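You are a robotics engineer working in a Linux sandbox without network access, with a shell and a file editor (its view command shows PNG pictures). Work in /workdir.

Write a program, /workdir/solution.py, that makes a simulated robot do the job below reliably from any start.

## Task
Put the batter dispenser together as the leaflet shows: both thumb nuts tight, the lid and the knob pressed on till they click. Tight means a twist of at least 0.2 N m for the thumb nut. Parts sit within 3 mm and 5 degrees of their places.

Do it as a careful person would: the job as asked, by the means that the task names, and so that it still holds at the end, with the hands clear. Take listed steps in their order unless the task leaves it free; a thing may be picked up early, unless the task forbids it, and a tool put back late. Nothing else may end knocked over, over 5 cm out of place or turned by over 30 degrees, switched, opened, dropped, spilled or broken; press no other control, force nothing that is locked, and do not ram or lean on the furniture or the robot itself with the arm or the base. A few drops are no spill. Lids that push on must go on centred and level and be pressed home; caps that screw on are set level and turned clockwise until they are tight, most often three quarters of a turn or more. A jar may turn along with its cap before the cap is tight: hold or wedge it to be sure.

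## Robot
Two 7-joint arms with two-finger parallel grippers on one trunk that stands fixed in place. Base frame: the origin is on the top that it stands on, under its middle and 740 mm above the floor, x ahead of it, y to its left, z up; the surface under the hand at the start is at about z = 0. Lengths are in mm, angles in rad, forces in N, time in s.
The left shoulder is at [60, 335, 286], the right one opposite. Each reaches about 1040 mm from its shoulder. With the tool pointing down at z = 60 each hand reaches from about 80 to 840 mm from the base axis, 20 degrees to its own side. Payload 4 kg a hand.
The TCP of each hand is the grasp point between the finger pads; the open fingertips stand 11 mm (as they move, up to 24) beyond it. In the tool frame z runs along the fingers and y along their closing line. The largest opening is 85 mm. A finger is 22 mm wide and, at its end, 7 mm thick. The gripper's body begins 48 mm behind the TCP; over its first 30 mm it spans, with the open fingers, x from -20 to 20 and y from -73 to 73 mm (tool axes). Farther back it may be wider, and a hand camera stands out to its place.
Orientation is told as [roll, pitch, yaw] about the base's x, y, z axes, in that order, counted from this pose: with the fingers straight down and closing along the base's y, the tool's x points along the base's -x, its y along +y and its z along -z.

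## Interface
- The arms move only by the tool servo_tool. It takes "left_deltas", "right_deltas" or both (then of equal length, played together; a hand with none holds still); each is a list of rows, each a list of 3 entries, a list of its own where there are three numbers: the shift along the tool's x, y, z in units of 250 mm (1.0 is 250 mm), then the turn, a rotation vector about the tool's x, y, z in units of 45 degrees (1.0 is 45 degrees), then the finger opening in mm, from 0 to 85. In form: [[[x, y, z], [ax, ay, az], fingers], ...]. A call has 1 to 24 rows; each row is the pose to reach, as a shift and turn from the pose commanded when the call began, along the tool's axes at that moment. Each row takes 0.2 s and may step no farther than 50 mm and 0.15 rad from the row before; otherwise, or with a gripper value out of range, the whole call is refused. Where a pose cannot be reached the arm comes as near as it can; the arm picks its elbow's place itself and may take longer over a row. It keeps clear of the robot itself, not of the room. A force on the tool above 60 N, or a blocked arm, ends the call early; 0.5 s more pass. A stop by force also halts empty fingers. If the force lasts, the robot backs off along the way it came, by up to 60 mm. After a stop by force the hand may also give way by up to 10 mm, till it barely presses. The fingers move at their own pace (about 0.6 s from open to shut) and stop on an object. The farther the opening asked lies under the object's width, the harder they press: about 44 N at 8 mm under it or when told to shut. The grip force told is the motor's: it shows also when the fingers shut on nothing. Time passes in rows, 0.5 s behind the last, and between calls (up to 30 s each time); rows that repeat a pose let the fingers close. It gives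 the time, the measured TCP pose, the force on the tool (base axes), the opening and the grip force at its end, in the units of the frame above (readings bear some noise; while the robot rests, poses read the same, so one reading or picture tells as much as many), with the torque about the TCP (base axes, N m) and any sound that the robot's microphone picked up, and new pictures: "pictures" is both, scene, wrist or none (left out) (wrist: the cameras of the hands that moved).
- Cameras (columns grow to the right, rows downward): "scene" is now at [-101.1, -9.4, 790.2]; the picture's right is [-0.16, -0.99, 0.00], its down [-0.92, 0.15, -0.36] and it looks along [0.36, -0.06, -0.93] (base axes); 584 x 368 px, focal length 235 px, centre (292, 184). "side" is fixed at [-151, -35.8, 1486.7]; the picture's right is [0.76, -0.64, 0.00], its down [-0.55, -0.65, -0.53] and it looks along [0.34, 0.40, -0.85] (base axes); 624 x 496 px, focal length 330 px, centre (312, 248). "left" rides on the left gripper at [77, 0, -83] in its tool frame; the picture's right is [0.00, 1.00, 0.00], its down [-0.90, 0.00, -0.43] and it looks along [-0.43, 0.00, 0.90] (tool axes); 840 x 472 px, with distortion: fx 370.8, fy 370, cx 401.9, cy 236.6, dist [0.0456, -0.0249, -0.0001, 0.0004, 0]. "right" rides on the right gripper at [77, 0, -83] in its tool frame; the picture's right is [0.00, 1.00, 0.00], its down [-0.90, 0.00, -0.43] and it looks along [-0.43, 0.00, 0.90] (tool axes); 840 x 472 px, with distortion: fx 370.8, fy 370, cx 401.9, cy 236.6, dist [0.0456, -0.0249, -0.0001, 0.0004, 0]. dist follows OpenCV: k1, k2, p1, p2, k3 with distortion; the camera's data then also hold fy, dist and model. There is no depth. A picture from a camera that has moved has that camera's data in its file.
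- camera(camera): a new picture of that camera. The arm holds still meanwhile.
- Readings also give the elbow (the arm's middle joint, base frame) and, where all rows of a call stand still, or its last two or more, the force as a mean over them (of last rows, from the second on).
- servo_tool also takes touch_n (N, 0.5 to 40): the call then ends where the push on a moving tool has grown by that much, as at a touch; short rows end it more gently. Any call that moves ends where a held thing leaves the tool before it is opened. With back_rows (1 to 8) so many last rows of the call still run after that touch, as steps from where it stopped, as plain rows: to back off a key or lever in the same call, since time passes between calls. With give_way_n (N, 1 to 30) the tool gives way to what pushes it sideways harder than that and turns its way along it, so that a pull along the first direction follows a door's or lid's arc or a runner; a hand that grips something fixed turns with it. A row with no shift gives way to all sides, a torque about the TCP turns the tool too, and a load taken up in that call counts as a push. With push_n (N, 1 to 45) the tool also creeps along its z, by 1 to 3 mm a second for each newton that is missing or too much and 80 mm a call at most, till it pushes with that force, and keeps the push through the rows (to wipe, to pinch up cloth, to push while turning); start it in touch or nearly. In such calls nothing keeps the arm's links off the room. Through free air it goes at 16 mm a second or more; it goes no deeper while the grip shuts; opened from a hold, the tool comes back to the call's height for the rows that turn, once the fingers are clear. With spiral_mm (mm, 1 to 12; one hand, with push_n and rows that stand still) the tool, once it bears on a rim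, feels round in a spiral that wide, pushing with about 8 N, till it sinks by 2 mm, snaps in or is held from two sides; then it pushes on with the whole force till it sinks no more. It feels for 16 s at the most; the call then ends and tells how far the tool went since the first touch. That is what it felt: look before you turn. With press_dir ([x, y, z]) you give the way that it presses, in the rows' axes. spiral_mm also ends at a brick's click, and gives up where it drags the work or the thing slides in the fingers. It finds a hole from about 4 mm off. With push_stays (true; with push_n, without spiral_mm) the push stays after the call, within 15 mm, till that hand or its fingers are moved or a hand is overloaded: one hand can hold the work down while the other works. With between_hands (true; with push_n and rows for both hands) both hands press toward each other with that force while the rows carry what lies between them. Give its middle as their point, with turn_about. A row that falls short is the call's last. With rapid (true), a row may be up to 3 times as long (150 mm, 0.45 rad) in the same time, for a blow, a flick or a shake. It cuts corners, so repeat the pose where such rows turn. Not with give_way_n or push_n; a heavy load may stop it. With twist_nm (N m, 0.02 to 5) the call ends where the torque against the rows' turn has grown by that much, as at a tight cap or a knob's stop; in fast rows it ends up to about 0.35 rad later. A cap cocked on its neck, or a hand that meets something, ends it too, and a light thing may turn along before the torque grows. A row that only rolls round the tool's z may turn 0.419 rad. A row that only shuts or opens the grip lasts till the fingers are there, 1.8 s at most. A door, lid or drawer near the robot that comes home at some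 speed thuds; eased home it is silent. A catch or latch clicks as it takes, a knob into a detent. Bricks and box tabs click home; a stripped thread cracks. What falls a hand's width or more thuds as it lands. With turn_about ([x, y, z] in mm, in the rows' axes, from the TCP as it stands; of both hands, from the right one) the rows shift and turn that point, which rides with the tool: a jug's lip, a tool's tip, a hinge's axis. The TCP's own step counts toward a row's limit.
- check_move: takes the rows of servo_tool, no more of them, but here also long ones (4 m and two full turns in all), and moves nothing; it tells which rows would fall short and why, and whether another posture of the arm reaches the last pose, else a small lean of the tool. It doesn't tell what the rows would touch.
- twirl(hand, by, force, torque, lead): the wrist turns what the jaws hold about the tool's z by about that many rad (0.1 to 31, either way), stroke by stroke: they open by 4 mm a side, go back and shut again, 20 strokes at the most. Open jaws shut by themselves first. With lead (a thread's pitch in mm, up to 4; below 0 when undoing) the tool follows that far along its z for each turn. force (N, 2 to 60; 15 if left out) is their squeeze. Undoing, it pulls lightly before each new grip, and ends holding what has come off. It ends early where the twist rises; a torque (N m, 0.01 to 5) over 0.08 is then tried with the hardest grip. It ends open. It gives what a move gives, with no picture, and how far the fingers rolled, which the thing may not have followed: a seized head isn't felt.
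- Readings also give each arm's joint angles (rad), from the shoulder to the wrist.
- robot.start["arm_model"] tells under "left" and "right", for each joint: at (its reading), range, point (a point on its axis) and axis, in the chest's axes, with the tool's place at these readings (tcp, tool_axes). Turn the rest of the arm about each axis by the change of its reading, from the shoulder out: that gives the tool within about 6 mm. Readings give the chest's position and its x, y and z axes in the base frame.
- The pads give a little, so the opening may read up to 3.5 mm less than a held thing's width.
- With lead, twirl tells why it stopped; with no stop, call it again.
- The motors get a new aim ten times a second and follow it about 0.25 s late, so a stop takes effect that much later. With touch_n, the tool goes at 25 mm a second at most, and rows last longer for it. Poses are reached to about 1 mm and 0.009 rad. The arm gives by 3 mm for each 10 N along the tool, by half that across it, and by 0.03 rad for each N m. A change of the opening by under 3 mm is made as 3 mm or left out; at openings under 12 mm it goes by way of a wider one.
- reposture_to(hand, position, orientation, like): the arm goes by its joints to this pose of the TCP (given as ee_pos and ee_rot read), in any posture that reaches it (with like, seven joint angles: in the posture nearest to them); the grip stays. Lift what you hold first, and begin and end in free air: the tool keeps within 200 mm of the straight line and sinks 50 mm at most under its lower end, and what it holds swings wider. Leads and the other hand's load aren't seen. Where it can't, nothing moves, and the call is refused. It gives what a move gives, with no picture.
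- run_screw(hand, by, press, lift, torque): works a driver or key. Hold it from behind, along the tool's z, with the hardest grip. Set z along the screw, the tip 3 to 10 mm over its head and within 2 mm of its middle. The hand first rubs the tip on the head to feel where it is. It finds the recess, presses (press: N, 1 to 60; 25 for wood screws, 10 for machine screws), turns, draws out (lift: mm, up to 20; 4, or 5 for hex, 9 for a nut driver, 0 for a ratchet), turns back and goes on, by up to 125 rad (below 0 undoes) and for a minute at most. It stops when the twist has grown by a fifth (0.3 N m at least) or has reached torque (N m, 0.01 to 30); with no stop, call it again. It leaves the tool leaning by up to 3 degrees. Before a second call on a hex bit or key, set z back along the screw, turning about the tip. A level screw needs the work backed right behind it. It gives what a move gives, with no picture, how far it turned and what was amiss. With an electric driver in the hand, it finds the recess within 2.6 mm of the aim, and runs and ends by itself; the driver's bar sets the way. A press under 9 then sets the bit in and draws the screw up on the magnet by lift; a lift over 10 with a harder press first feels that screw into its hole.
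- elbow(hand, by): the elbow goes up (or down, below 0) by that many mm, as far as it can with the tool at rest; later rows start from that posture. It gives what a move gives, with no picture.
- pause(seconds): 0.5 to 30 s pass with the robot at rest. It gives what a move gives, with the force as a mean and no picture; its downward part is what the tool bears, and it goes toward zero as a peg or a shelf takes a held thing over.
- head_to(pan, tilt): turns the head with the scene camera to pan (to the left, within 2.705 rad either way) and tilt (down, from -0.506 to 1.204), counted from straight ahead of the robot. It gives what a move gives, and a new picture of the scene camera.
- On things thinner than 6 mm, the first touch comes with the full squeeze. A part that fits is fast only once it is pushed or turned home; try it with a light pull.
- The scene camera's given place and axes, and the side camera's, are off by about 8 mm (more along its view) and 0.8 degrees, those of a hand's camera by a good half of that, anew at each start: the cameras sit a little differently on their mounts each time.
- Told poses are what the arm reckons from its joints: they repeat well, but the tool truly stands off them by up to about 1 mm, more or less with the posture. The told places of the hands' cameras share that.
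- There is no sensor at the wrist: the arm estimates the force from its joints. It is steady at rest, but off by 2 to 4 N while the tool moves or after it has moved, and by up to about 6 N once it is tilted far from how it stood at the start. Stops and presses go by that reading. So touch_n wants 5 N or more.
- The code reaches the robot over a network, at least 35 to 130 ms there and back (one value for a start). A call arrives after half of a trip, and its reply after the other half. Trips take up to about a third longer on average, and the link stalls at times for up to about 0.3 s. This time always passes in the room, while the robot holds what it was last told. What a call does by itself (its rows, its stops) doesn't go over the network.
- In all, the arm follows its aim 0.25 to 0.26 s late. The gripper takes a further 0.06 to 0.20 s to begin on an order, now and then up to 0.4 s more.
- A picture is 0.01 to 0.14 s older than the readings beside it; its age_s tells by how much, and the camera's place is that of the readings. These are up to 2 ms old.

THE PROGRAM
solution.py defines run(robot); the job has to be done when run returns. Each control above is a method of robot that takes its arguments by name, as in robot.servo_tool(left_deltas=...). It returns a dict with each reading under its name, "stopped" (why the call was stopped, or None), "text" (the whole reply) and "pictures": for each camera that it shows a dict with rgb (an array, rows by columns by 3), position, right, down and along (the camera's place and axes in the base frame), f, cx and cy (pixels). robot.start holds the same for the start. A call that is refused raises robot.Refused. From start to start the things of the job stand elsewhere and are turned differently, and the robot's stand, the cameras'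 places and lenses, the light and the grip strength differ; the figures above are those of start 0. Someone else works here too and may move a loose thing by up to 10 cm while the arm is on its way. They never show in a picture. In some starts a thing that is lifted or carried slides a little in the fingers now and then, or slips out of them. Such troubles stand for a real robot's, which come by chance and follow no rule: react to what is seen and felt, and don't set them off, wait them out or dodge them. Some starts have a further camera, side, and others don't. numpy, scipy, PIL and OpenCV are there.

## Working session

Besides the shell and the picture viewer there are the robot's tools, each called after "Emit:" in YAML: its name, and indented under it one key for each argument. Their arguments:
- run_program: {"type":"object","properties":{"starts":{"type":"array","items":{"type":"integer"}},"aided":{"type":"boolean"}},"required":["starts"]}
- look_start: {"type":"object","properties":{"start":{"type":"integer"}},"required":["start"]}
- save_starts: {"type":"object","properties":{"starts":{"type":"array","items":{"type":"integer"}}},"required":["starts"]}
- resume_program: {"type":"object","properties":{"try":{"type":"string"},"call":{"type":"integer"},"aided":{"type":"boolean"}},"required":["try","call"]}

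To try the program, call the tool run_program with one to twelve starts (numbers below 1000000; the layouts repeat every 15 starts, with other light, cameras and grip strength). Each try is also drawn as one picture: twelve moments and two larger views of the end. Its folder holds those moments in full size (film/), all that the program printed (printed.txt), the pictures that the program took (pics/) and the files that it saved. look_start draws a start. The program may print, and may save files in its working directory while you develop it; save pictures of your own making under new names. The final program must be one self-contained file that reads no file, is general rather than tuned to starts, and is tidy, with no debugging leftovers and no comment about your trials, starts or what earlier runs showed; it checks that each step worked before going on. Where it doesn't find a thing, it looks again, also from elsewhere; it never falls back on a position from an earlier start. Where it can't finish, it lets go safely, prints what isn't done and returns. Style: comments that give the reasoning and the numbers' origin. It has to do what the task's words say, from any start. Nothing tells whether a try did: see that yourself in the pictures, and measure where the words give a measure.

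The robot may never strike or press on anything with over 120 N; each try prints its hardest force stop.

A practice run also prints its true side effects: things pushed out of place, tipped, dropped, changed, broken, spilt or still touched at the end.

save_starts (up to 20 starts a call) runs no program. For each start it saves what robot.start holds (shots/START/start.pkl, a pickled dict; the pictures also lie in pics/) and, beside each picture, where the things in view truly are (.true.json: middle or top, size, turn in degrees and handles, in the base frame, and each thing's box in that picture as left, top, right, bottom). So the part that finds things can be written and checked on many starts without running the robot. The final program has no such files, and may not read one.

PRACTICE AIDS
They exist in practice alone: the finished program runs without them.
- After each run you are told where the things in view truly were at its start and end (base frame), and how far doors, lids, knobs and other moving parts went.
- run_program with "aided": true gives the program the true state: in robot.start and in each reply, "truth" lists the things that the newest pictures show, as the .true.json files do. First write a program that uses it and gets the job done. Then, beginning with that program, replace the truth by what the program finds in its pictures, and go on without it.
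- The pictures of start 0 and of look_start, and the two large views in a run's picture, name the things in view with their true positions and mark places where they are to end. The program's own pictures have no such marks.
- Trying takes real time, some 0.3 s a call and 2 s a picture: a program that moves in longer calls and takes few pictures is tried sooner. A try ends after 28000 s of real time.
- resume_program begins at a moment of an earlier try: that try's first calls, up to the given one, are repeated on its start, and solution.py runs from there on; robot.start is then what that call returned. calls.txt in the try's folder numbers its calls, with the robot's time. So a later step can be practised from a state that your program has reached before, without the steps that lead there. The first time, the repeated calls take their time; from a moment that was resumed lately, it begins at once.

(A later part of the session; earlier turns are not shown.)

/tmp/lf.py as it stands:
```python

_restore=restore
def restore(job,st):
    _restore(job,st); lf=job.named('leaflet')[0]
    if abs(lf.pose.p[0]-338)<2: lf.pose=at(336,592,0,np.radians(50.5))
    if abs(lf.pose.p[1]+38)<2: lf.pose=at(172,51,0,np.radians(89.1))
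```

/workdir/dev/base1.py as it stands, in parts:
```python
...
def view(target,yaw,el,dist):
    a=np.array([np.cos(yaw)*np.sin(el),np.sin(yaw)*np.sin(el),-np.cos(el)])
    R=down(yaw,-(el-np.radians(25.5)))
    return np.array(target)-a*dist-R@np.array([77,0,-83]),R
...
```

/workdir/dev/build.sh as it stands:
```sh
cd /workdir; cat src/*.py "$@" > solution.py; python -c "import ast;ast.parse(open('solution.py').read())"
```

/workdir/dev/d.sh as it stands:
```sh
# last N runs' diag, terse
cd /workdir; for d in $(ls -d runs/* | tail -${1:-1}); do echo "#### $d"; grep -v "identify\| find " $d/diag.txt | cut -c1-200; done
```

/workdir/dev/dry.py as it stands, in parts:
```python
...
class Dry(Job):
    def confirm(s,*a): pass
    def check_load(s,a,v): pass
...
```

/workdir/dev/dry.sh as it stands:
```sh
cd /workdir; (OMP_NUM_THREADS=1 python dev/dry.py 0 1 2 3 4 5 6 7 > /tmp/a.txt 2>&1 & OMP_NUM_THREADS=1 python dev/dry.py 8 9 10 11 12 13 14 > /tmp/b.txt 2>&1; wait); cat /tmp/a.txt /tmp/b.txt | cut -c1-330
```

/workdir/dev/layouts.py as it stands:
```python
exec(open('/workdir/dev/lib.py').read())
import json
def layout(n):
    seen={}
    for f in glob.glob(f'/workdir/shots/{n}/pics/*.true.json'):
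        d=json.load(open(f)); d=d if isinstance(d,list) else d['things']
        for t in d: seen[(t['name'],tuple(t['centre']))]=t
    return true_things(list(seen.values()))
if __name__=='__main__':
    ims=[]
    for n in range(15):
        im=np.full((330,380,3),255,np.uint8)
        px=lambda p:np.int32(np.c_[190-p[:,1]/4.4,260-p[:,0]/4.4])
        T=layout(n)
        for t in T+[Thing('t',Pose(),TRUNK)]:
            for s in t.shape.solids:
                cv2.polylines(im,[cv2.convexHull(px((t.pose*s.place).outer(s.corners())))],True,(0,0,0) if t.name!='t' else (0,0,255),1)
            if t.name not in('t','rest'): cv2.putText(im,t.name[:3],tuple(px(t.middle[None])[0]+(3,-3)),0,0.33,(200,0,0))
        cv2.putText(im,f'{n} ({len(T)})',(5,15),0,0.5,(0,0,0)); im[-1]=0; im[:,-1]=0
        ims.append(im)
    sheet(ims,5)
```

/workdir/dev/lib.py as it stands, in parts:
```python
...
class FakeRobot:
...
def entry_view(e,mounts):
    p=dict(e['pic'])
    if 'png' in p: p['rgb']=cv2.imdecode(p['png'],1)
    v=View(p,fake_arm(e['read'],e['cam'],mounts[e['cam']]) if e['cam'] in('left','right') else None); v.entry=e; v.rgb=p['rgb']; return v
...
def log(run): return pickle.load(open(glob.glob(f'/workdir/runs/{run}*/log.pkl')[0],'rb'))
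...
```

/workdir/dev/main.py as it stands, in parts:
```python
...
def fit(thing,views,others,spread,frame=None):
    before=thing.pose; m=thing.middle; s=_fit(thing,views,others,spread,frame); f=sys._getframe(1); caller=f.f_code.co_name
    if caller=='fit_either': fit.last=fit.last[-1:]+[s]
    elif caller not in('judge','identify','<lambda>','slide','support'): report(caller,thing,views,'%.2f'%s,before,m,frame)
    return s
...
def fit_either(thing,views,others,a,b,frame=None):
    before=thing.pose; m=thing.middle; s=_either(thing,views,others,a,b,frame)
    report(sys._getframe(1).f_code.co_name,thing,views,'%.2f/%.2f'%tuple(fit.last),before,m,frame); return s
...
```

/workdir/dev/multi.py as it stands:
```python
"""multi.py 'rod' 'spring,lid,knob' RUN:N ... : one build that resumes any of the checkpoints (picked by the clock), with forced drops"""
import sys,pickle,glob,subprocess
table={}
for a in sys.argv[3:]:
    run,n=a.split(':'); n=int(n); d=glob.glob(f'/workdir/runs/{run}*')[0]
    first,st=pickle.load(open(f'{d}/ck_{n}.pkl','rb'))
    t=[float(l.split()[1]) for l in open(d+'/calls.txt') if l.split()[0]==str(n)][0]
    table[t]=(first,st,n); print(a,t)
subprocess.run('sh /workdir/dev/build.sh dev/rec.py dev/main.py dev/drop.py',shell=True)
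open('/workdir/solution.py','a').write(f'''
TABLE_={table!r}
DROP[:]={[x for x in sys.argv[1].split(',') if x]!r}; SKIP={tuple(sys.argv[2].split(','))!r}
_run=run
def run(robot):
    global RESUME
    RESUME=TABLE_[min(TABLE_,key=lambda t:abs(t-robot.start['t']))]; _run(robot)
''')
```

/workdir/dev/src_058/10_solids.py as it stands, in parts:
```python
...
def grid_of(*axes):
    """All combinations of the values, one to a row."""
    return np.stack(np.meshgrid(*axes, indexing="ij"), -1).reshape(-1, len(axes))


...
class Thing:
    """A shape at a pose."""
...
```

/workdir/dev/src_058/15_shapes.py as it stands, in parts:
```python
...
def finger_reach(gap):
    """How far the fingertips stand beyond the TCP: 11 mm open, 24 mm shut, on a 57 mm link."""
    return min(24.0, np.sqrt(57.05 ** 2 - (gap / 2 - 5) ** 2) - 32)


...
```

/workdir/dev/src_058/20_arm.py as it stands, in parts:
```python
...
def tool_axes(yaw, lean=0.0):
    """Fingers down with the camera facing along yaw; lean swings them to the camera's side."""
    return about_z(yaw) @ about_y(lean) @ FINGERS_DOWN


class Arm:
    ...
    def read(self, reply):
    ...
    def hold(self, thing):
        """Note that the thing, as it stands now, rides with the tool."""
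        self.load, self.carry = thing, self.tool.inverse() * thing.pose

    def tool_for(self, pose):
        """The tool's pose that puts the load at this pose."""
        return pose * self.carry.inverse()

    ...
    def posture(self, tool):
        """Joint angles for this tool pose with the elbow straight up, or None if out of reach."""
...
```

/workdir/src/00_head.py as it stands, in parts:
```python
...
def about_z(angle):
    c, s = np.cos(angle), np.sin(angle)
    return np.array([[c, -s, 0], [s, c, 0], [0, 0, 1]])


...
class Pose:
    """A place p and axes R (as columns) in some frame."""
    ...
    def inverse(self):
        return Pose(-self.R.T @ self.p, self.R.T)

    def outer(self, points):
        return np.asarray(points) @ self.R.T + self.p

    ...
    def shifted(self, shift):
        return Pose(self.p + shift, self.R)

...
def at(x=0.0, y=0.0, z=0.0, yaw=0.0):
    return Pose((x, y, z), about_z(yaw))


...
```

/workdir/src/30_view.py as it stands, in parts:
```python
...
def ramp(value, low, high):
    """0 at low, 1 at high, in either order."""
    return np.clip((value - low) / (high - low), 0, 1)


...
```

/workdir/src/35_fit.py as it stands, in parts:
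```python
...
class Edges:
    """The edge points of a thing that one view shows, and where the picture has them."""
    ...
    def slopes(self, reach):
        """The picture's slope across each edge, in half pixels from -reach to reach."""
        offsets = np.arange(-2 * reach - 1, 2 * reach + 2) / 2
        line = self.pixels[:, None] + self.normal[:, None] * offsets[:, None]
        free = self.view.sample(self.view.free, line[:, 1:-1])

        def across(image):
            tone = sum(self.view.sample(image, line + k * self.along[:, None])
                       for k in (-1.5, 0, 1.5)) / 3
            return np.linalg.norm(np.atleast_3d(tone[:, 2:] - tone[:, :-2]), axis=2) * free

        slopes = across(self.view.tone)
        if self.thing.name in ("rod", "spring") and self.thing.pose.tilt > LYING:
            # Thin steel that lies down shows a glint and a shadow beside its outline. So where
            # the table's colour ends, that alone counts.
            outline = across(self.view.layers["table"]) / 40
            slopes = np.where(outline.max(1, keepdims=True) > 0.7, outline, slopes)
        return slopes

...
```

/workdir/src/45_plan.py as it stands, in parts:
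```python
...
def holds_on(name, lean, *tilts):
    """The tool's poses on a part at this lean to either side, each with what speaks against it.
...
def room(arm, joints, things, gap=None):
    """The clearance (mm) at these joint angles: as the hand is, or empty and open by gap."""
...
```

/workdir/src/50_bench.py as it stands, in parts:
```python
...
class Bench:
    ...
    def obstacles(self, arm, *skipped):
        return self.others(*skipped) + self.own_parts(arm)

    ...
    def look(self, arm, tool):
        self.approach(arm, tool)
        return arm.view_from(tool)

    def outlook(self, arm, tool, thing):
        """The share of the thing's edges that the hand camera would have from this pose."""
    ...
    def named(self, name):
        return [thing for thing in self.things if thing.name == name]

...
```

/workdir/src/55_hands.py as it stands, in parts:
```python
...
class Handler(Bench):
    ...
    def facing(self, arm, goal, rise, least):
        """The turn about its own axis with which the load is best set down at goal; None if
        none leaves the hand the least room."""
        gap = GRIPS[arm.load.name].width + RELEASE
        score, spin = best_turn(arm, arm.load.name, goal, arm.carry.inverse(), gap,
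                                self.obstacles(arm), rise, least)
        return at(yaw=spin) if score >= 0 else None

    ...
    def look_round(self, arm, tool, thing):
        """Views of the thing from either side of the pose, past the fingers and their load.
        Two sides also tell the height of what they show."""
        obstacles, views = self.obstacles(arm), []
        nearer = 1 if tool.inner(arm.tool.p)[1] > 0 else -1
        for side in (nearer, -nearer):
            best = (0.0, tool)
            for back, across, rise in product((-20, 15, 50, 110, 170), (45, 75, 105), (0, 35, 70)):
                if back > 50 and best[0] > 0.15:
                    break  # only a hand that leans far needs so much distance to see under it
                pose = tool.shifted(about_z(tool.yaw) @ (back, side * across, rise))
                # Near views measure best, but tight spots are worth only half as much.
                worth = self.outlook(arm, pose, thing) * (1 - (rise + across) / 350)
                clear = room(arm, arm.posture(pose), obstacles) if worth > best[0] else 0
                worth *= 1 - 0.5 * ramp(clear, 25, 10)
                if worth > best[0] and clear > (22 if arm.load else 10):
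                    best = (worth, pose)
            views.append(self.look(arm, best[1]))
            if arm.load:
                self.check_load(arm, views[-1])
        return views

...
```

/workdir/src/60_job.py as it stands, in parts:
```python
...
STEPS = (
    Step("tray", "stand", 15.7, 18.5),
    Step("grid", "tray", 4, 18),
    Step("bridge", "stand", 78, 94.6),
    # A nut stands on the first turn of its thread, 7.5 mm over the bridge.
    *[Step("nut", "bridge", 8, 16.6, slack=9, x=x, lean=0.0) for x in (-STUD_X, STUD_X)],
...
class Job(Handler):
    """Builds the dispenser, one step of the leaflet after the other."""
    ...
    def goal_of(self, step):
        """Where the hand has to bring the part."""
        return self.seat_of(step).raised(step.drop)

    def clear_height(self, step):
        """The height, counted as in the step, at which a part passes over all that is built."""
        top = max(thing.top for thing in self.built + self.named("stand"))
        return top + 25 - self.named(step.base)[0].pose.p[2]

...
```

```bash
cd /workdir && sh dev/d.sh 1 | head -50
```

```text
#### runs/074_start143
== step 9 rod call 416 t 1179 real 0
   [425] hunted rod [421.  11.   8.] tilt 86 err [-0.5  0.  -0.2] truetilt 87
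   [429] confirm rod x2 sup 0.54/0.55 moved [-0.4 -0.4  0.1] [-0.   0.   0.1] at [350.1  -5.4   3. ] tilt 86.0 err [-0.9 -0.4 -0. ] truetilt 87
   [430] take rod x1 sup 0.46 moved [ 0.4 -0.1 -0.6] [0. 0. 0.] at [350.5  -5.5   2.9] tilt 86.0 err [-0.5 -0.5 -0.1] truetilt 87
   [430] confirm rod x3 sup 0.48/0.49 moved [ 0.1 -0.  -0.4] [0.  0.  0.1] at [350.2  -5.5   3.1] tilt 86.0 err [-0.8 -0.4  0.1] truetilt 87
   [435] took rod left lean 90 gap 7.2
   [436] NOTE stopped in row 5 (left hand): the held thing left the tool | z 64.8 F [0.3, -0.1, 0.6] M [0.04, 0.19, -0.03] gap 0.0
== step 9 rod call 438 t 1260 real 84
   [450] hunted rod [422.  34.   9.] tilt 87 err [-0.7 -0.4  0.7] truetilt 87
   [454] confirm rod x2 sup 0.52/0.53 moved [-0.3  0.  -0.3] [-0.   0.  -0.2] at [352.4  15.4   4.6] tilt 87.0 err [-1.  -0.4  0.4] truetilt 87
   [455] take rod x1 sup 0.40 moved [ 0.1 -0.1 -0.7] [0. 0. 0.] at [352.5  15.3   3.9] tilt 87.0 err [-0.9 -0.5 -0.3] truetilt 87
   [455] confirm rod x3 sup 0.48/0.49 moved [-0.1 -0.1  0. ] [0.  0.  0.1] at [352.3  15.2   4.6] tilt 87.0 err [-1.1 -0.5  0.4] truetilt 87
   [460] took rod left lean 90 gap 6.8
   [461] NOTE stopped in row 5 (left hand): the held thing left the tool | z 58.3 F [-0.1, 0.7, 0.2] M [-0.24, 0.17, -0.13] gap 0.0
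== step 9 rod call 463 t 1348 real 161
   [473] hunted rod [422.  34.   9.] tilt 87 err [-0.4  0.1  0.6] truetilt 87
   [477] confirm rod x2 sup 0.52/0.56 moved [ 0.1 -0.2 -0.2] [ 0.   0.  -0.3] at [352.1  16.    4.7] tilt 87.0 err [-0.3 -0.1  0.4] truetilt 87
   [478] take rod x1 sup 0.41 moved [-0.3  0.  -0.4] [0. 0. 0.] at [351.8  16.    4.3] tilt 87.0 err [-0.6 -0.1  0. ] truetilt 87
   [478] confirm rod x3 sup 0.49/0.48 moved [-0.1  0.  -0.1] [-0.   0.   0.1] at [352.   15.9   4.6] tilt 87.0 err [-0.4 -0.1  0.3] truetilt 87
   [485] took rod left lean 90 gap 6.8
   [489] check_load rod x1 sup 0.34/0.61 moved [  3.7   0.  -16.9] [ 0.  -7.5  0.2] at [643.7 306.2  37.3] tilt 79.3 err [ -0.4   2.4 -16.3] truetilt 86
   [489] check_load rod x1 sup 0.46 moved [  1.6   0.1 -13. ] [ 0.  -5.   0.1] at [644.3 303.6  44.3] tilt 81.7 err [  0.2   0.3 -12.3] truetilt 86
   [518] hunted rod [623. 369.   7.] tilt 86 err [-0.2 -0.  -0.6] truetilt 87
   [523] confirm rod x2 sup 0.52/0.54 moved [ 0.   0.  -0.2] [ 0.  -0.  -0.1] at [644.  300.4   2.4] tilt 86.2 err [-0.2  0.  -0.9] truetilt 87
   [524] take rod x1 sup 0.49 moved [-0.1 -0.2 -0.8] [0. 0. 0.] at [643.9 300.2   2.7] tilt 86.2 err [-0.3 -0.1 -0.5] truetilt 87
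   [524] confirm rod x3 sup 0.51/0.52 moved [-0.1 -0.2 -0.8] [-0.  -0.  -0.1] at [643.8 300.2   2.7] tilt 86.2 err [-0.2 -0.1 -0.6] truetilt 87
   [530] took rod left lean 46 gap 6.8
   [539] check_load rod x1 sup 0.76/0.76 moved [ 0.1 -0.   0.4] [ 0. -0. -0.] at [430.2 216.2 228.9]  err [-0.6 -0.7 -0.1] truetilt 1
   [540] check_load rod x1 sup 0.82/0.79 moved [ 0.1  0.  -0.1] [ 0.  -0.1 -0. ] at [340.7 224.  229. ]  err [-0.4 -0.1  0. ] truetilt 1
   [540] sight_base hopper x2 sup 0.00 moved [0. 0. 0.] [0. 0. 0.] at [384.5 204.3 104. ]  err [-0.5  0.3  0. ]
   [540] set_in raised Shifted: the hopper isn't where it was
   [544] check_load rod x1 sup 0.45/0.68 moved [  0.3  -0.1 -16.5] [ 0.  -4.   0.2] at [620.5 302.2  41.7] tilt 82.5 err [ -0.2   0.  -13. ] truetilt 85
   [544] check_load rod x1 sup 0.63 moved [  0.2  -0.1 -11.1] [-0.  -4.4  0.2] at [620.4 302.1  46.7] tilt 82.2 err [-0.2 -0.1 -7.5] truetilt 85
== step 9 rod call 552 t 1617 real 398
   [571] hunted rod [601. 370.   7.] tilt 86 err [-0.1  0.3 -0.7] truetilt 87
   [574] confirm rod x2 sup 0.50/0.52 moved [-0.1  0.5 -0. ] [-0.  -0.  -0.1] at [619.4 301.4   2.2] tilt 85.9 err [-0.2  0.8 -0.7] truetilt 87
   [575] take rod x1 sup 0.49 moved [-0.1 -0.3 -0.8] [0. 0. 0.] at [619.2 301.    2.7] tilt 85.9 err [-0.3  0.4 -0.2] truetilt 87
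   [575] confirm rod x3 sup 0.50/0.51 moved [ 0.1 -0.4 -1.1] [-0.   0.   0.1] at [619.5 301.    2.4] tilt 85.9 err [-0.1  0.3 -0.5] truetilt 87
   [580] took rod left lean 46 gap 6.8
   [589] check_load rod x1 sup 0.76/0.75 moved [0.2 0.  0.4] [ 0.  -0.1 -0. ] at [430.1 216.5 228.9]  err [ 0.4 -0.8 -0.1] truetilt 1
   [590] check_load rod x1 sup 0.81/0.80 moved [ 0.3  0.1 -0. ] [ 0.1 -0.1 -0. ] at [340.5 223.8 229.7]  err [-0.5 -1.3  0.7] truetilt 1
   [590] sight_base hopper x2 sup 0.00 moved [0. 0. 0.] [0. 0. 0.] at [384.4 204.4 104. ]  err [-0.6  0.4 -0. ]
   [590] set_in raised Shifted: the hopper isn't where it was
   [594] check_load rod x1 sup 0.49/0.66 moved [-0.2 -0.  -8.7] [ 0.  -1.5  0.1] at [620.3 301.5  53. ] tilt 85.2 err [-0.5 -0.2 -7. ] truetilt 88
   [594] check_load rod x1 sup 0.66 moved [-0.1 -0.  -9.1] [-0.  -1.6  0.1] at [620.2 301.6  52.4] tilt 85.1 err [-0.5 -0.1 -7.4] truetilt 88
== step 9 rod call 602 t 1775 real 528
   [622] hunted rod [602. 371.   7.] tilt 86 err [-0.3 -0.2 -0.7] truetilt 87
   [625] confirm rod x2 sup 0.51/0.53 moved [ 0.  -0.   0.2] [-0. -0.  0.] at [620.5 301.5   2.4] tilt 86.1 err [-0.3 -0.2 -0.6] truetilt 87
   [626] take rod x1 sup 0.44 moved [-0.3  0.2 -1.1] [0. 0. 0.] at [620.3 301.7   2.4] tilt 86.1 err [-0.5  0.  -0.7] truetilt 87
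```

```bash
cd /workdir && cat > /tmp/r.py <<'E'
exec(open('/workdir/dev/lib.py').read())
L=log('074'); e=[x for x in L if x['n']==539][0]; st=e['state']
job=Job(FakeRobot(dict(e['read'],text='',stopped=None))); job.table=np.array(st['table']); job.things=[]
for nm,p,R,l in st['things']: job.things.append(Thing(nm,Pose(p,R))); job.things[-1].loose=l
job.built=[job.things[i] for i in st['built']]; arm=job.busy=job.arms[0]
rod=job.named('rod')[0]; print('tool',arm.tool.p,'rod',rod.pose.p)
rod.pose=Pose((430.2,216.2,228.9),rod.pose.R)
step=STEPS[9]; hop=job.named('hopper')[0]
plan_hold=[h for h,c in holds_on('rod',0.8,1.5,0.0)]
for h in plan_hold: print('hold',h.p,np.degrees(h.tilt))
rod.pose=arm.tool*plan_hold[0].inverse(); arm.hold(rod); print(rod.pose.p)
clear=job.clear_height(step); f=job.facing(arm,job.goal_of(step),clear-step.seat,-2)
tool=arm.tool_for(hop.pose*at(0,0,clear)*f); print('tool at clear',tool.p,np.degrees(tool.yaw),tool.R[:,2],arm.posture(tool))
for back in (-20,15,50,110,170):
  for side in (1,-1):
    row=[]
    for across,rise in product((45,105),(0,70)):
        pose=tool.shifted(about_z(tool.yaw)@(back,side*across,rise))
        row.append('%.2f/%.0f'%(job.outlook(arm,pose,hop),room(arm,arm.posture(pose),job.obstacles(arm))))
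    print(back,side,np.round(pose.p),row)
E
python /tmp/r.py
```

```text
tool [429.4 203.2 374.2] rod [430.17 214.74 229.47]
hold [-13.22   0.   145.72] 134.16337638953416
hold [-19.22   0.    76.72] 134.16337638953416
[430.23 216.1  228.45]
tool at clear [383.35 191.14 374.72] 85.17586672367558 [ 0.06  0.71 -0.7 ] [0.87 0.41 0.   1.42 0.56 1.89 0.8 ]
-20 1 [277. 180. 445.] ['0.05/-inf', '0.00/-inf', '0.05/-inf', '0.00/-inf']
-20 -1 [486. 162. 445.] ['0.05/-inf', '0.00/-inf', '0.05/-inf', '0.00/-inf']
15 1 [280. 215. 445.] ['0.01/25', '0.00/-inf', '0.01/40', '0.00/-inf']
15 -1 [489. 197. 445.] ['0.01/25', '0.00/-inf', '0.01/40', '0.00/-inf']
50 1 [283. 250. 445.] ['0.00/32', '0.00/-inf', '0.00/40', '0.00/-inf']
50 -1 [492. 232. 445.] ['0.00/32', '0.00/-inf', '0.00/40', '0.00/-inf']
110 1 [288. 310. 445.] ['0.00/40', '0.00/-inf', '0.00/40', '0.00/-inf']
110 -1 [497. 292. 445.] ['0.00/40', '0.00/40', '0.00/40', '0.00/40']
170 1 [293. 369. 445.] ['0.00/40', '0.00/40', '0.00/40', '0.00/40']
170 -1 [502. 352. 445.] ['0.00/40', '0.00/40', '0.00/40', '0.00/40']
```

```bash
cd /workdir && python - <<'E'
def sub(f,a,b):
    s=open(f).read(); assert s.count(a)==1,(f,a,s.count(a)); open(f,'w').write(s.replace(a,b))
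sub('src/55_hands.py','''            for back, across, rise in product((-20, 15, 50, 110, 170), (45, 75, 105), (0, 35, 70)):
                if back > 50 and best[0] > 0.15:
                    break  # only a hand that leans far needs so much distance to see under it
                pose = tool.shifted(about_z(tool.yaw) @ (back, side * across, rise))
''','''            for axes, back, across, rise in product((tool.R, tool_axes(tool.yaw)), (-20, 15, 50),
                                                    (45, 75, 105), (0, 35, 70)):
                if axes is not tool.R and best[0] > 0.15 and best[1].R is tool.R:
                    break  # the hand is only set upright if, leaning, it looks past the thing
                pose = Pose(tool.p + about_z(tool.yaw) @ (back, side * across, rise), axes)
''')
E
sed -n 1,121p src/00_head.py
```

```text
"""Put the batter dispenser together, one picture of the leaflet after the other.

The hand cameras survey the table, and every thing is found by fitting its shape to the edges in
the pictures. For each part a hand and a grip are chosen that have room both where it lies and
where it goes. It is looked at before the fingers close, again in the fingers and again over its
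seat, and is then lowered by touch. Depth, twist or click, and a last look tell that it sits.
Whatever has slipped or been moved is searched for anew, and the step begins again.

Lengths are in mm, angles in rad and forces in N; places are in the base frame unless said.
"""
from contextlib import suppress
from copy import copy
from functools import lru_cache
from itertools import product
from typing import NamedTuple

import cv2
import numpy as np
from scipy.spatial.transform import Rotation

UP = np.array([0.0, 0.0, 1.0])


# ---------------------------------------------------------------- poses

def wrap(angle, period=2 * np.pi):
    """The angle brought into half a period either side of zero."""
    return (angle + period / 2) % period - period / 2


def turn(rotvec):
    return Rotation.from_rotvec(rotvec).as_matrix()


def rotvec_of(matrix):
    return Rotation.from_matrix(matrix).as_rotvec()


def about_y(angle):
    c, s = np.cos(angle), np.sin(angle)
    return np.array([[c, 0, s], [0, 1, 0], [-s, 0, c]])


def about_z(angle):
    c, s = np.cos(angle), np.sin(angle)
    return np.array([[c, -s, 0], [s, c, 0], [0, 0, 1]])


def unit(vectors):
    return vectors / (np.linalg.norm(vectors, axis=-1, keepdims=True) + 1e-12)


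def heading(vector):
    return float(np.arctan2(vector[1], vector[0]))


def level(angle):
    """The level unit vector with this heading."""
    return np.array([np.cos(angle), np.sin(angle), 0.0])


def apart(a, b):
    """The distance of two poses as seen from above."""
    return float(np.hypot(*(a.p - b.p)[:2]))


class Pose:
    """A place p and axes R (as columns) in some frame."""

    def __init__(self, p=(0, 0, 0), R=np.eye(3)):
        self.p, self.R = np.array(p, float), np.array(R, float)

    def __mul__(self, other):
        return Pose(self.R @ other.p + self.p, self.R @ other.R)

    def inverse(self):
        return Pose(-self.R.T @ self.p, self.R.T)

    def outer(self, points):
        return np.asarray(points) @ self.R.T + self.p

    def inner(self, points):
        return (np.asarray(points) - self.p) @ self.R

    def shifted(self, shift):
        return Pose(self.p + shift, self.R)

    def raised(self, height):
        return self.shifted(UP * height)

    def turned(self, rotvec, about=None):
        about = self.p if about is None else about
        return Pose(turn(rotvec) @ (self.p - about) + about, turn(rotvec) @ self.R)

    @property
    def yaw(self):
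        """Heading of the x axis, read off y so that it also holds for a tool that leans."""
        return heading(self.R[:, 1]) - np.pi / 2

    @property
    def tilt(self):
        return float(np.arccos(np.clip(self.R[2, 2], -1, 1)))


def at(x=0.0, y=0.0, z=0.0, yaw=0.0):
    return Pose((x, y, z), about_z(yaw))


def straight(start, end, step):
    """Poses on the straight way from start to end, at most step mm and 0.12 rad apart."""
    shift, spin = end.p - start.p, rotvec_of(end.R @ start.R.T)
    count = int(max(np.linalg.norm(shift) / step, np.linalg.norm(spin) / 0.12)) + 1
    return [start.turned(spin * share).shifted(shift * share)
            for share in np.arange(1, count + 1) / count]


def toward(start, end):
    """The pose at start whose z axis points at end."""
    axis = unit(np.subtract(end, start))
    across = np.cross(UP, axis)
    return Pose(start, turn(unit(across) * np.arccos(axis[2])))
```

```bash
cd /workdir && python - <<'E'
s=open('src/55_hands.py').read()
a=s.index('            for axes, back, across, rise in product(')
b=s.index('            views.append(self.look(arm, best[1]))')
s=s[:a]+'''            for axes in (tool.R, tool_axes(tool.yaw)):
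                for back, across, rise in grid_of((-20, 15, 50), (45, 75, 105), (0, 35, 70)):
                    pose = Pose(tool.p + about_z(tool.yaw) @ (back, side * across, rise), axes)
                    # Near views measure best, but tight spots are worth only half as much.
                    worth = self.outlook(arm, pose, thing) * (1 - (rise + across) / 350)
                    clear = room(arm, arm.posture(pose), obstacles) if worth > best[0] else 0
                    worth *= 1 - 0.5 * ramp(clear, 25, 10)
                    if worth > best[0] and clear > (22 if arm.load else 10):
                        best = (worth, pose)
                if best[0] > 0.1:
                    break  # only a hand that, leaning, looks past the thing is set upright
'''+s[b:]
open('src/55_hands.py','w').write(s)
E
cat > /tmp/r.py <<'E'
exec(open('/workdir/dev/lib.py').read())
old=Edges.slopes
for run,n in (('074',489),('074',544),('074',594),('069',464),('069',699),('069',727),('071',444)):
  L=log(run); k=[i for i,x in enumerate(L) if x['n']==n][0]; e=L[k]; st=e['state']; M={k:np.array(x) for k,x in st['mounts'].items()}
  v=entry_view(e,M); T=[t for t in e['truth'] if t['name']=='valve rod'][0]
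  nxt=[Thing(nm,Pose(p,R)) for nm,p,R,l in st['things'] if nm=='rod'][0]
  arm=v.arm; out=[]
  for lying in (0.5,9):
    LYING=lying; twin=copy(nxt)
    pads = Pose(arm.tool.outer((0, 0, finger_reach(arm.gap) - 8)), about_z(arm.tool.yaw))
    a=copy(twin); s0=fit(a,[v],[],(0.3, 0.2, 1, 0.003, 0.005, 0.004),pads)
    s=fit_either(twin,[v],[],(0.3, 0.2, 1, 0.003, 0.005, 0.004), (1.5, 0.6, 22, 0.015, 0.22, 0.01),pads)
    out.append('%.2f/%.2f %s t%.0f'%(s0,s,np.round(twin.middle-T['centre'],1),np.degrees(twin.pose.tilt)))
  print(run,n,'before',np.round(nxt.middle-T['centre'],1),T['tilt'],'| outline',out[0],'| tone',out[1])
E
python /tmp/r.py
```

```text
074 489 before [ 0.8 -0.9  0.3] 86 | outline 0.39/0.63 [ -0.6   3.  -16.4] t72 | tone 0.75/0.75 [ 0.6 -0.7  0.4] t87
074 544 before [-0.1 -0.2  3.5] 85 | outline 0.44/0.68 [ -0.2   0.  -13. ] t82 | tone 0.73/0.73 [-0.2 -0.4  2. ] t87
074 594 before [-0.7  0.1  1.4] 88 | outline 0.50/0.66 [-0.6 -0.1 -7.6] t84 | tone 0.82/0.82 [-0.6 -0.2  1.7] t87
069 464 before [-0.2  0.1  0.8] 88 | outline 0.48/0.64 [ -0.4  -0.4 -14.8] t82 | tone 0.83/0.83 [-0.4  0.   1.2] t87
069 699 before [1.1 0.5 0.6] 86 | outline 0.40/0.61 [-0.9 -0.9 -6.5] t78 | tone 0.76/0.76 [1.1 0.8 1.1] t87
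069 727 before [1.4 1.1 1.6] 85 | outline 0.38/0.61 [-1.  -0.7 -6.7] t80 | tone 0.78/0.78 [1.3 1.2 2.5] t87
071 444 before [-0.5 -0.7  0.6] 87 | outline 0.68/0.68 [-0.2 -0.7  0.7] t87 | tone 0.64/0.73 [-0.1 -0.8 -0.4] t91
```

```bash
cd /workdir && python - <<'E'
def sub(f,a,b):
    s=open(f).read(); assert s.count(a)==1,(f,a,s.count(a)); open(f,'w').write(s.replace(a,b))
sub('src/35_fit.py','''        if self.thing.name in ("rod", "spring") and self.thing.pose.tilt > LYING:
''','''        lying = self.thing.pose.tilt > LYING and not self.view.riders
        if lying and self.thing.name in ("rod", "spring"):
''')
E
cat >> /tmp/lf.py <<'E'
    job.lost['rod']=job.named('block')[0].middle
E
python dev/multi.py "" spring,lid,knob 074_start143:552 && cat /tmp/lf.py >> solution.py && sed -i "s/job.lost\['rod'\]=job.named('block')\[0\].middle/job.lost['rod']=np.array([601.,370,8])/" solution.py
```

```text
074_start143:552 1616.9
```

Emit:
resume_program:
  try: "074_start143"
  call: 552
  aided: true

```text
start 143: the program ran to its end; ended at 2297 s after 190 calls; force stops 0; side effects: none; picture: runs/075_start143/film.png
truly, at the start (base frame, mm): dispenser stand middle [386.0, 203.0, 48.0], turned 55.0 degrees; drip tray middle [588.0, 269.0, 9.0], turned -29.0 degrees; drip grid middle [717.0, 467.0, 14.0], turned -131.0 degrees; bridge plate middle [519.0, 496.0, 18.0], turned 70.0 degrees; nozzle middle [93.0, 215.0, 30.0], turned -87.0 degrees; seal ring middle [524.0, 157.0, 4.0], turned -12.0 degrees; hopper middle [206.0, 298.0, 50.0], turned -45.0 degrees; strainer middle [85.0, -98.0, 14.0], turned 89.0 degrees; valve rod middle [334.0, -35.0, 72.0], turned 43.0 degrees; spring middle [228.0, 92.0, 16.0], turned 148.0 degrees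; thumb nut middle [562.0, 374.0, 9.0], turned -62.0 degrees; thumb nut middle [304.0, 53.0, 9.0], turned 55.0 degrees; hopper lid middle [158.0, 33.0, 17.0], turned 143.0 degrees; lift knob middle [736.0, 329.0, 14.0], turned 180.0 degrees; leaflet middle [335.0, 591.0, 133.0], turned 50.0 degrees; drying block middle [302.0, -65.0, 15.0], turned 43.0 degrees
truly, at the end (base frame, mm): dispenser stand middle [385.0, 203.0, 48.0], turned 55.0 degrees; drip tray middle [384.0, 203.0, 25.0], turned 55.0 degrees; drip grid middle [385.0, 203.0, 34.0], turned -125.0 degrees; bridge plate middle [386.0, 204.0, 82.0], turned 55.0 degrees; nozzle middle [385.0, 205.0, 90.0], turned -47.0 degrees; hopper middle [385.0, 204.0, 154.0], turned -38.0 degrees; strainer middle [385.0, 204.0, 168.0], turned -171.0 degrees; valve rod middle [384.0, 204.0, 178.0], turned 100.0 degrees; spring middle [228.0, 92.0, 16.0], turned 148.0 degrees; thumb nut middle [432.0, 271.0, 95.0], turned -92.0 degrees; thumb nut middle [338.0, 136.0, 95.0], turned 148.0 degrees; hopper lid middle [158.0, 33.0, 17.0], turned 143.0 degrees; lift knob middle [736.0, 329.0, 14.0], turned 180.0 degrees; leaflet middle [335.0, 591.0, 133.0], turned 50.0 degrees
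ALL DONE
real 635 cpu 388 MB 548
```

```bash
cd /workdir && sh dev/d.sh 1 | head -50
```

```text
#### runs/075_start143
== step 9 rod call 552 t 1617 real 0
   [655] hunted rod [422.  11.   8.] tilt 86 err [-0.4  0.6  0.9] truetilt 87
   [666] confirm rod x2 sup 0.53/0.55 moved [-0.4 -0.5 -0.2] [-0.   0.   0.2] at [350.9  -5.    3. ] tilt 86.2 err [-0.8  0.1  0.7] truetilt 87
   [667] take rod x1 sup 0.43 moved [ 0.1 -0.1 -0.7] [0. 0. 0.] at [351.1  -5.    2.8] tilt 86.2 err [-0.7  0.   0.5] truetilt 87
   [667] confirm rod x3 sup 0.50/0.52 moved [ 0.  -0.  -0.3] [-0.  -0.   0.1] at [351.   -5.1   3.2] tilt 86.2 err [-0.8  0.1  0.9] truetilt 87
   [672] took rod left lean 90 gap 6.8
   [676] check_load rod x1 sup 0.68/0.39 moved [ 0.   0.1 -0.2] [ 0.   0.1 -0.1] at [619.2 301.5  62.7] tilt 86.6 err [ 0.1 -1.   0. ] truetilt 87
   [704] hunted rod [601. 372.   7.] tilt 86 err [ 0.4 -0.1 -0.1] truetilt 87
   [707] confirm rod x2 sup 0.53/0.54 moved [0.1 0.  0.2] [-0.  -0.  -0.1] at [620.2 302.5   2.4] tilt 86.2 err [ 0.4 -0.1  0.1] truetilt 87
   [708] take rod x1 sup 0.44 moved [-0.4  0.4 -1.5] [0. 0. 0.] at [619.8 302.9   2. ] tilt 86.2 err [ 0.   0.3 -0.2] truetilt 87
   [708] confirm rod x3 sup 0.49/0.49 moved [-0.3  0.1 -0.5] [-0.  -0.  -0.2] at [619.7 302.5   3. ] tilt 86.2 err [ 0.2 -0.1  0.7] truetilt 87
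   [715] took rod left lean 46 gap 6.8
   [723] check_load rod x1 sup 0.79/0.78 moved [-0.1  0.2  0.5] [ 0.   0.1 -0.2] at [448.7  72.2 262.5] tilt 45.7 err [-0.1 -0.4  0.8] truetilt 46
   [724] check_load rod x1 sup 0.77/0.77 moved [-0.1 -0.1  0.5] [-0.   0.1  0. ] at [299.   83.5 262.7] tilt 45.7 err [ 0.3 -0.1  0.9] truetilt 46
   [724] sight_base hopper x2 sup 0.82 moved [ 0.1 -0.1 -0.2] [0. 0. 0.] at [384.5 204.3 103.8]  err [-0.5  0.3 -0.2]
   [727] check_load rod x1 sup 0.66/0.69 moved [ 0.1 -0.  -0.1] [-0.  -0.1 -0. ] at [383.7 204.5 186.9]  err [-0.3 -0.3 -0.1] truetilt 1
   [727] sight_base hopper x3 sup 0.84 moved [ 0.1 -0.  -0.1] [0. 0. 0.] at [384.5 204.3 103.9]  err [-0.5  0.3 -0.1]
   [734] NOTE stopped in row 2 (left hand): the force on the tool changed by as much as was asked | z 249.2 F [1.8, 2.6, 0.6] M [-0.44, 0.21, 0.45] gap 6.8
   [734] set in, over seat by [ 0.4  0.2 -0.1]
   [738] confirm rod x2 sup 0.62/0.43 moved [-0.6  0.   0.3] [0. 0. 0.] at [383.9 204.3 106.3]  err [-0.1  0.3  0.3]
```

```bash
cd /workdir && sh dev/dry.sh; sh dev/build.sh; awk 'length>100' solution.py | head; python -m pyflakes solution.py 2>&1 | head; wc -l solution.py
```

```text
Traceback (most recent call last):
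  File "/workdir/dev/dry.py", line 37, in <module>
    try: b.do(st)
         ~~~~^^^^
  File "<string>", line 2165, in do
  File "<string>", line 2145, in put_in
  File "<string>", line 2003, in fetch
  File "/workdir/dev/dry.py", line 21, in take
    return super().take(part,plan)
           ~~~~~~~~~~~~^^^^^^^^^^^
  File "<string>", line 1706, in take
TypeError: unsupported operand type(s) for *: 'float' and 'NoneType'
Traceback (most recent call last):
  File "/workdir/dev/dry.py", line 37, in <module>
    try: b.do(st)
         ~~~~^^^^
  File "<string>", line 2165, in do
  File "<string>", line 2145, in put_in
  File "<string>", line 2003, in fetch
  File "/workdir/dev/dry.py", line 21, in take
    return super().take(part,plan)
           ~~~~~~~~~~~~^^^^^^^^^^^
  File "<string>", line 1706, in take
TypeError: unsupported operand type(s) for *: 'float' and 'NoneType'
python3.13: No module named pyflakes
2240 solution.py
```

```bash
cd /workdir && sed -i 's/def confirm(s,\*a): pass/def confirm(s,*a): return 1/' dev/dry.py && sh dev/dry.sh; cp solution.py dev/cand_076.py; rm -rf dev/src_076; cp -r src dev/src_076
```

```text
0 tra:l ^68/231 gri:l ^62/184 bri:l _47/257 nut:l ^35/165 nut:l ^35/127 noz:r ^31/124 rin:r32 ^32/141 hop:r ^32/152 str:l ^122/141 rod:l ^74/118 spr:l ^31/158 lid:l20 ^61/141 kno:l ^32/172 88 26242 27s
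1 tra:l _38/178 gri:l ^42/203 bri:l ^77/263 nut:l _112/106 nut:l11 nut:l ^35/130 noz:l11 ^31/179 rin:l32 ^61/168 hop:r ^31/164 str:l ^32/235 rod:l ^74/128 spr:l _32/181 lid:l20 ^31/258 kno:l ^31/168 88 26530 32s
2 tra:l _38/235 gri:l _32/192 bri:l ^47/218 nut:l _35/172 nut:l ^35/164 noz:l ^32/128 rin:l32 ^31/128 hop:l _32/215 str:l20 str:l ^31/144 rod:l ^74/113 spr:l ^31/138 lid:l20 ^31/191 kno:l11 ^31/204 83 23466 33s
3 tra:l ^68/182 gri:l ^32/182 bri:l ^77/237 nut:l _35/155 nut:l5 nut:l ^35/115 noz:l11 ^62/177 rin:l32 ^32/181 hop:l ^31/155 str:l ^61/175 rod:l ^75/107 spr:l ^32/136 lid:r20 ^31/198 kno:l ^31/138 108 28378 34s
4 tra:l _38/204 gri:l ^31/199 bri:l _47/307 nut:l _35/132 nut:l ^35/120 noz:l ^32/124 rin:l32 ^31/250 hop:l _32/228 str:l ^62/212 rod:l ^75/103 spr:l ^31/173 lid:l ^32/191 kno:l _32/192 87 22856 27s
5 tra:l _38/195 gri:l ^32/199 bri:l _47/302 nut:l ^35/120 nut:l ^35/165 noz:l ^31/120 rin:l32 ^31/130 hop:r ^31/162 str:l ^61/164 rod:l ^74/124 spr:l ^32/164 lid:l ^62/164 kno:l ^32/187 95 26210 27s
6 tra:l _38/216 gri:l ^31/198 bri:l _42/268 nut:l _35/124 nut:l ^95/145 noz:l20 ^62/130 rin:l32 ^31/153 hop:r _32/212 str:l ^62/146 rod:l ^75/118 spr:l _32/161 lid:l ^31/181 kno:l ^32/176 92 26679 29s
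7 tra:l _38/151 gri:l ^31/167 bri:l ^47/258 nut:r _35/169 nut:l ^35/116 noz:l ^32/165 rin:l32 ^91/127 hop:l ^32/141 str:l ^32/185 rod:l ^75/115 spr:l ^31/133 lid:r ^32/179 kno:l20 ^31/183 98 28591 26s
8 tra:l _38/212 gri:l ^32/233 bri:l _47/321 nut:l ^35/159 nut:l _35/170 noz:l32 ^91/134 rin:l32 _32/145 hop:r ^32/142 str:l ^62/159 rod:l ^74/103 spr:l5 ^108/131 lid:l ^32/196 kno:l ^32/165 87 24760 30s
9 tra:l _38/212 gri:l5 ^31/212 bri:l _47/263 nut:l _35/161 nut:l ^65/122 noz:l ^31/159 rin:l32 ^31/131 hop:l ^61/144 str:l ^61/176 rod:l ^75/109 spr:l _31/189 lid:l11 ^31/250 kno:l ^31/195 76 21541 28s
10 tra:r _38/166 gri:r ^31/168 bri:r ^47/208 nut:r ^34/130 nut:r ^34/145 noz:r ^61/130 rin:r32 ^62/130 hop:r ^32/184 str:r ^32/187 rod:r ^74/110 spr:r ^31/162 lid:r ^31/190 kno:r5 _31/150 80 21433 24s
11 tra:l _38/204 gri:l ^61/246 bri:l _47/288 nut:l _35/170 nut:l ^35/163 noz:l _32/130 rin:l32 ^31/193 hop:l _32/247 str:l ^31/172 rod:l ^74/143 spr:l11 ^31/130 lid:r _32/204 kno:l ^32/147 95 25123 28s
12 tra:r11 ^65/202 gri:l _32/182 bri:l ^47/272 nut:l _112/125 nut:l ^34/117 noz:l ^31/193 rin:l32 ^32/164 hop:l _32/228 str:l ^61/190 rod:l ^75/106 spr:l ^31/143 lid:r ^31/187 kno:l ^32/129 97 28002 28s
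13 tra:l _38/170 gri:l ^61/204 bri:l _47/227 nut:l ^35/127 nut:l ^34/150 noz:l _32/167 rin:l32 ^92/127 hop:r ^32/157 str:l ^61/157 rod:l ^74/125 spr:l _32/162 lid:l20 ^91/185 kno:l32 ^212/114 90 25404 29s
14 tra:l _38/187 gri:l ^32/207 bri:l _47/274 nut:l ^35/113 nut:l _112/138 noz:l ^61/134 rin:l32 ^31/166 hop:l ^31/184 str:l ^32/156 rod:l ^75/144 spr:l20 ^61/218 lid:l _32/181 kno:l5 ^32/163 81 22195 28s
```

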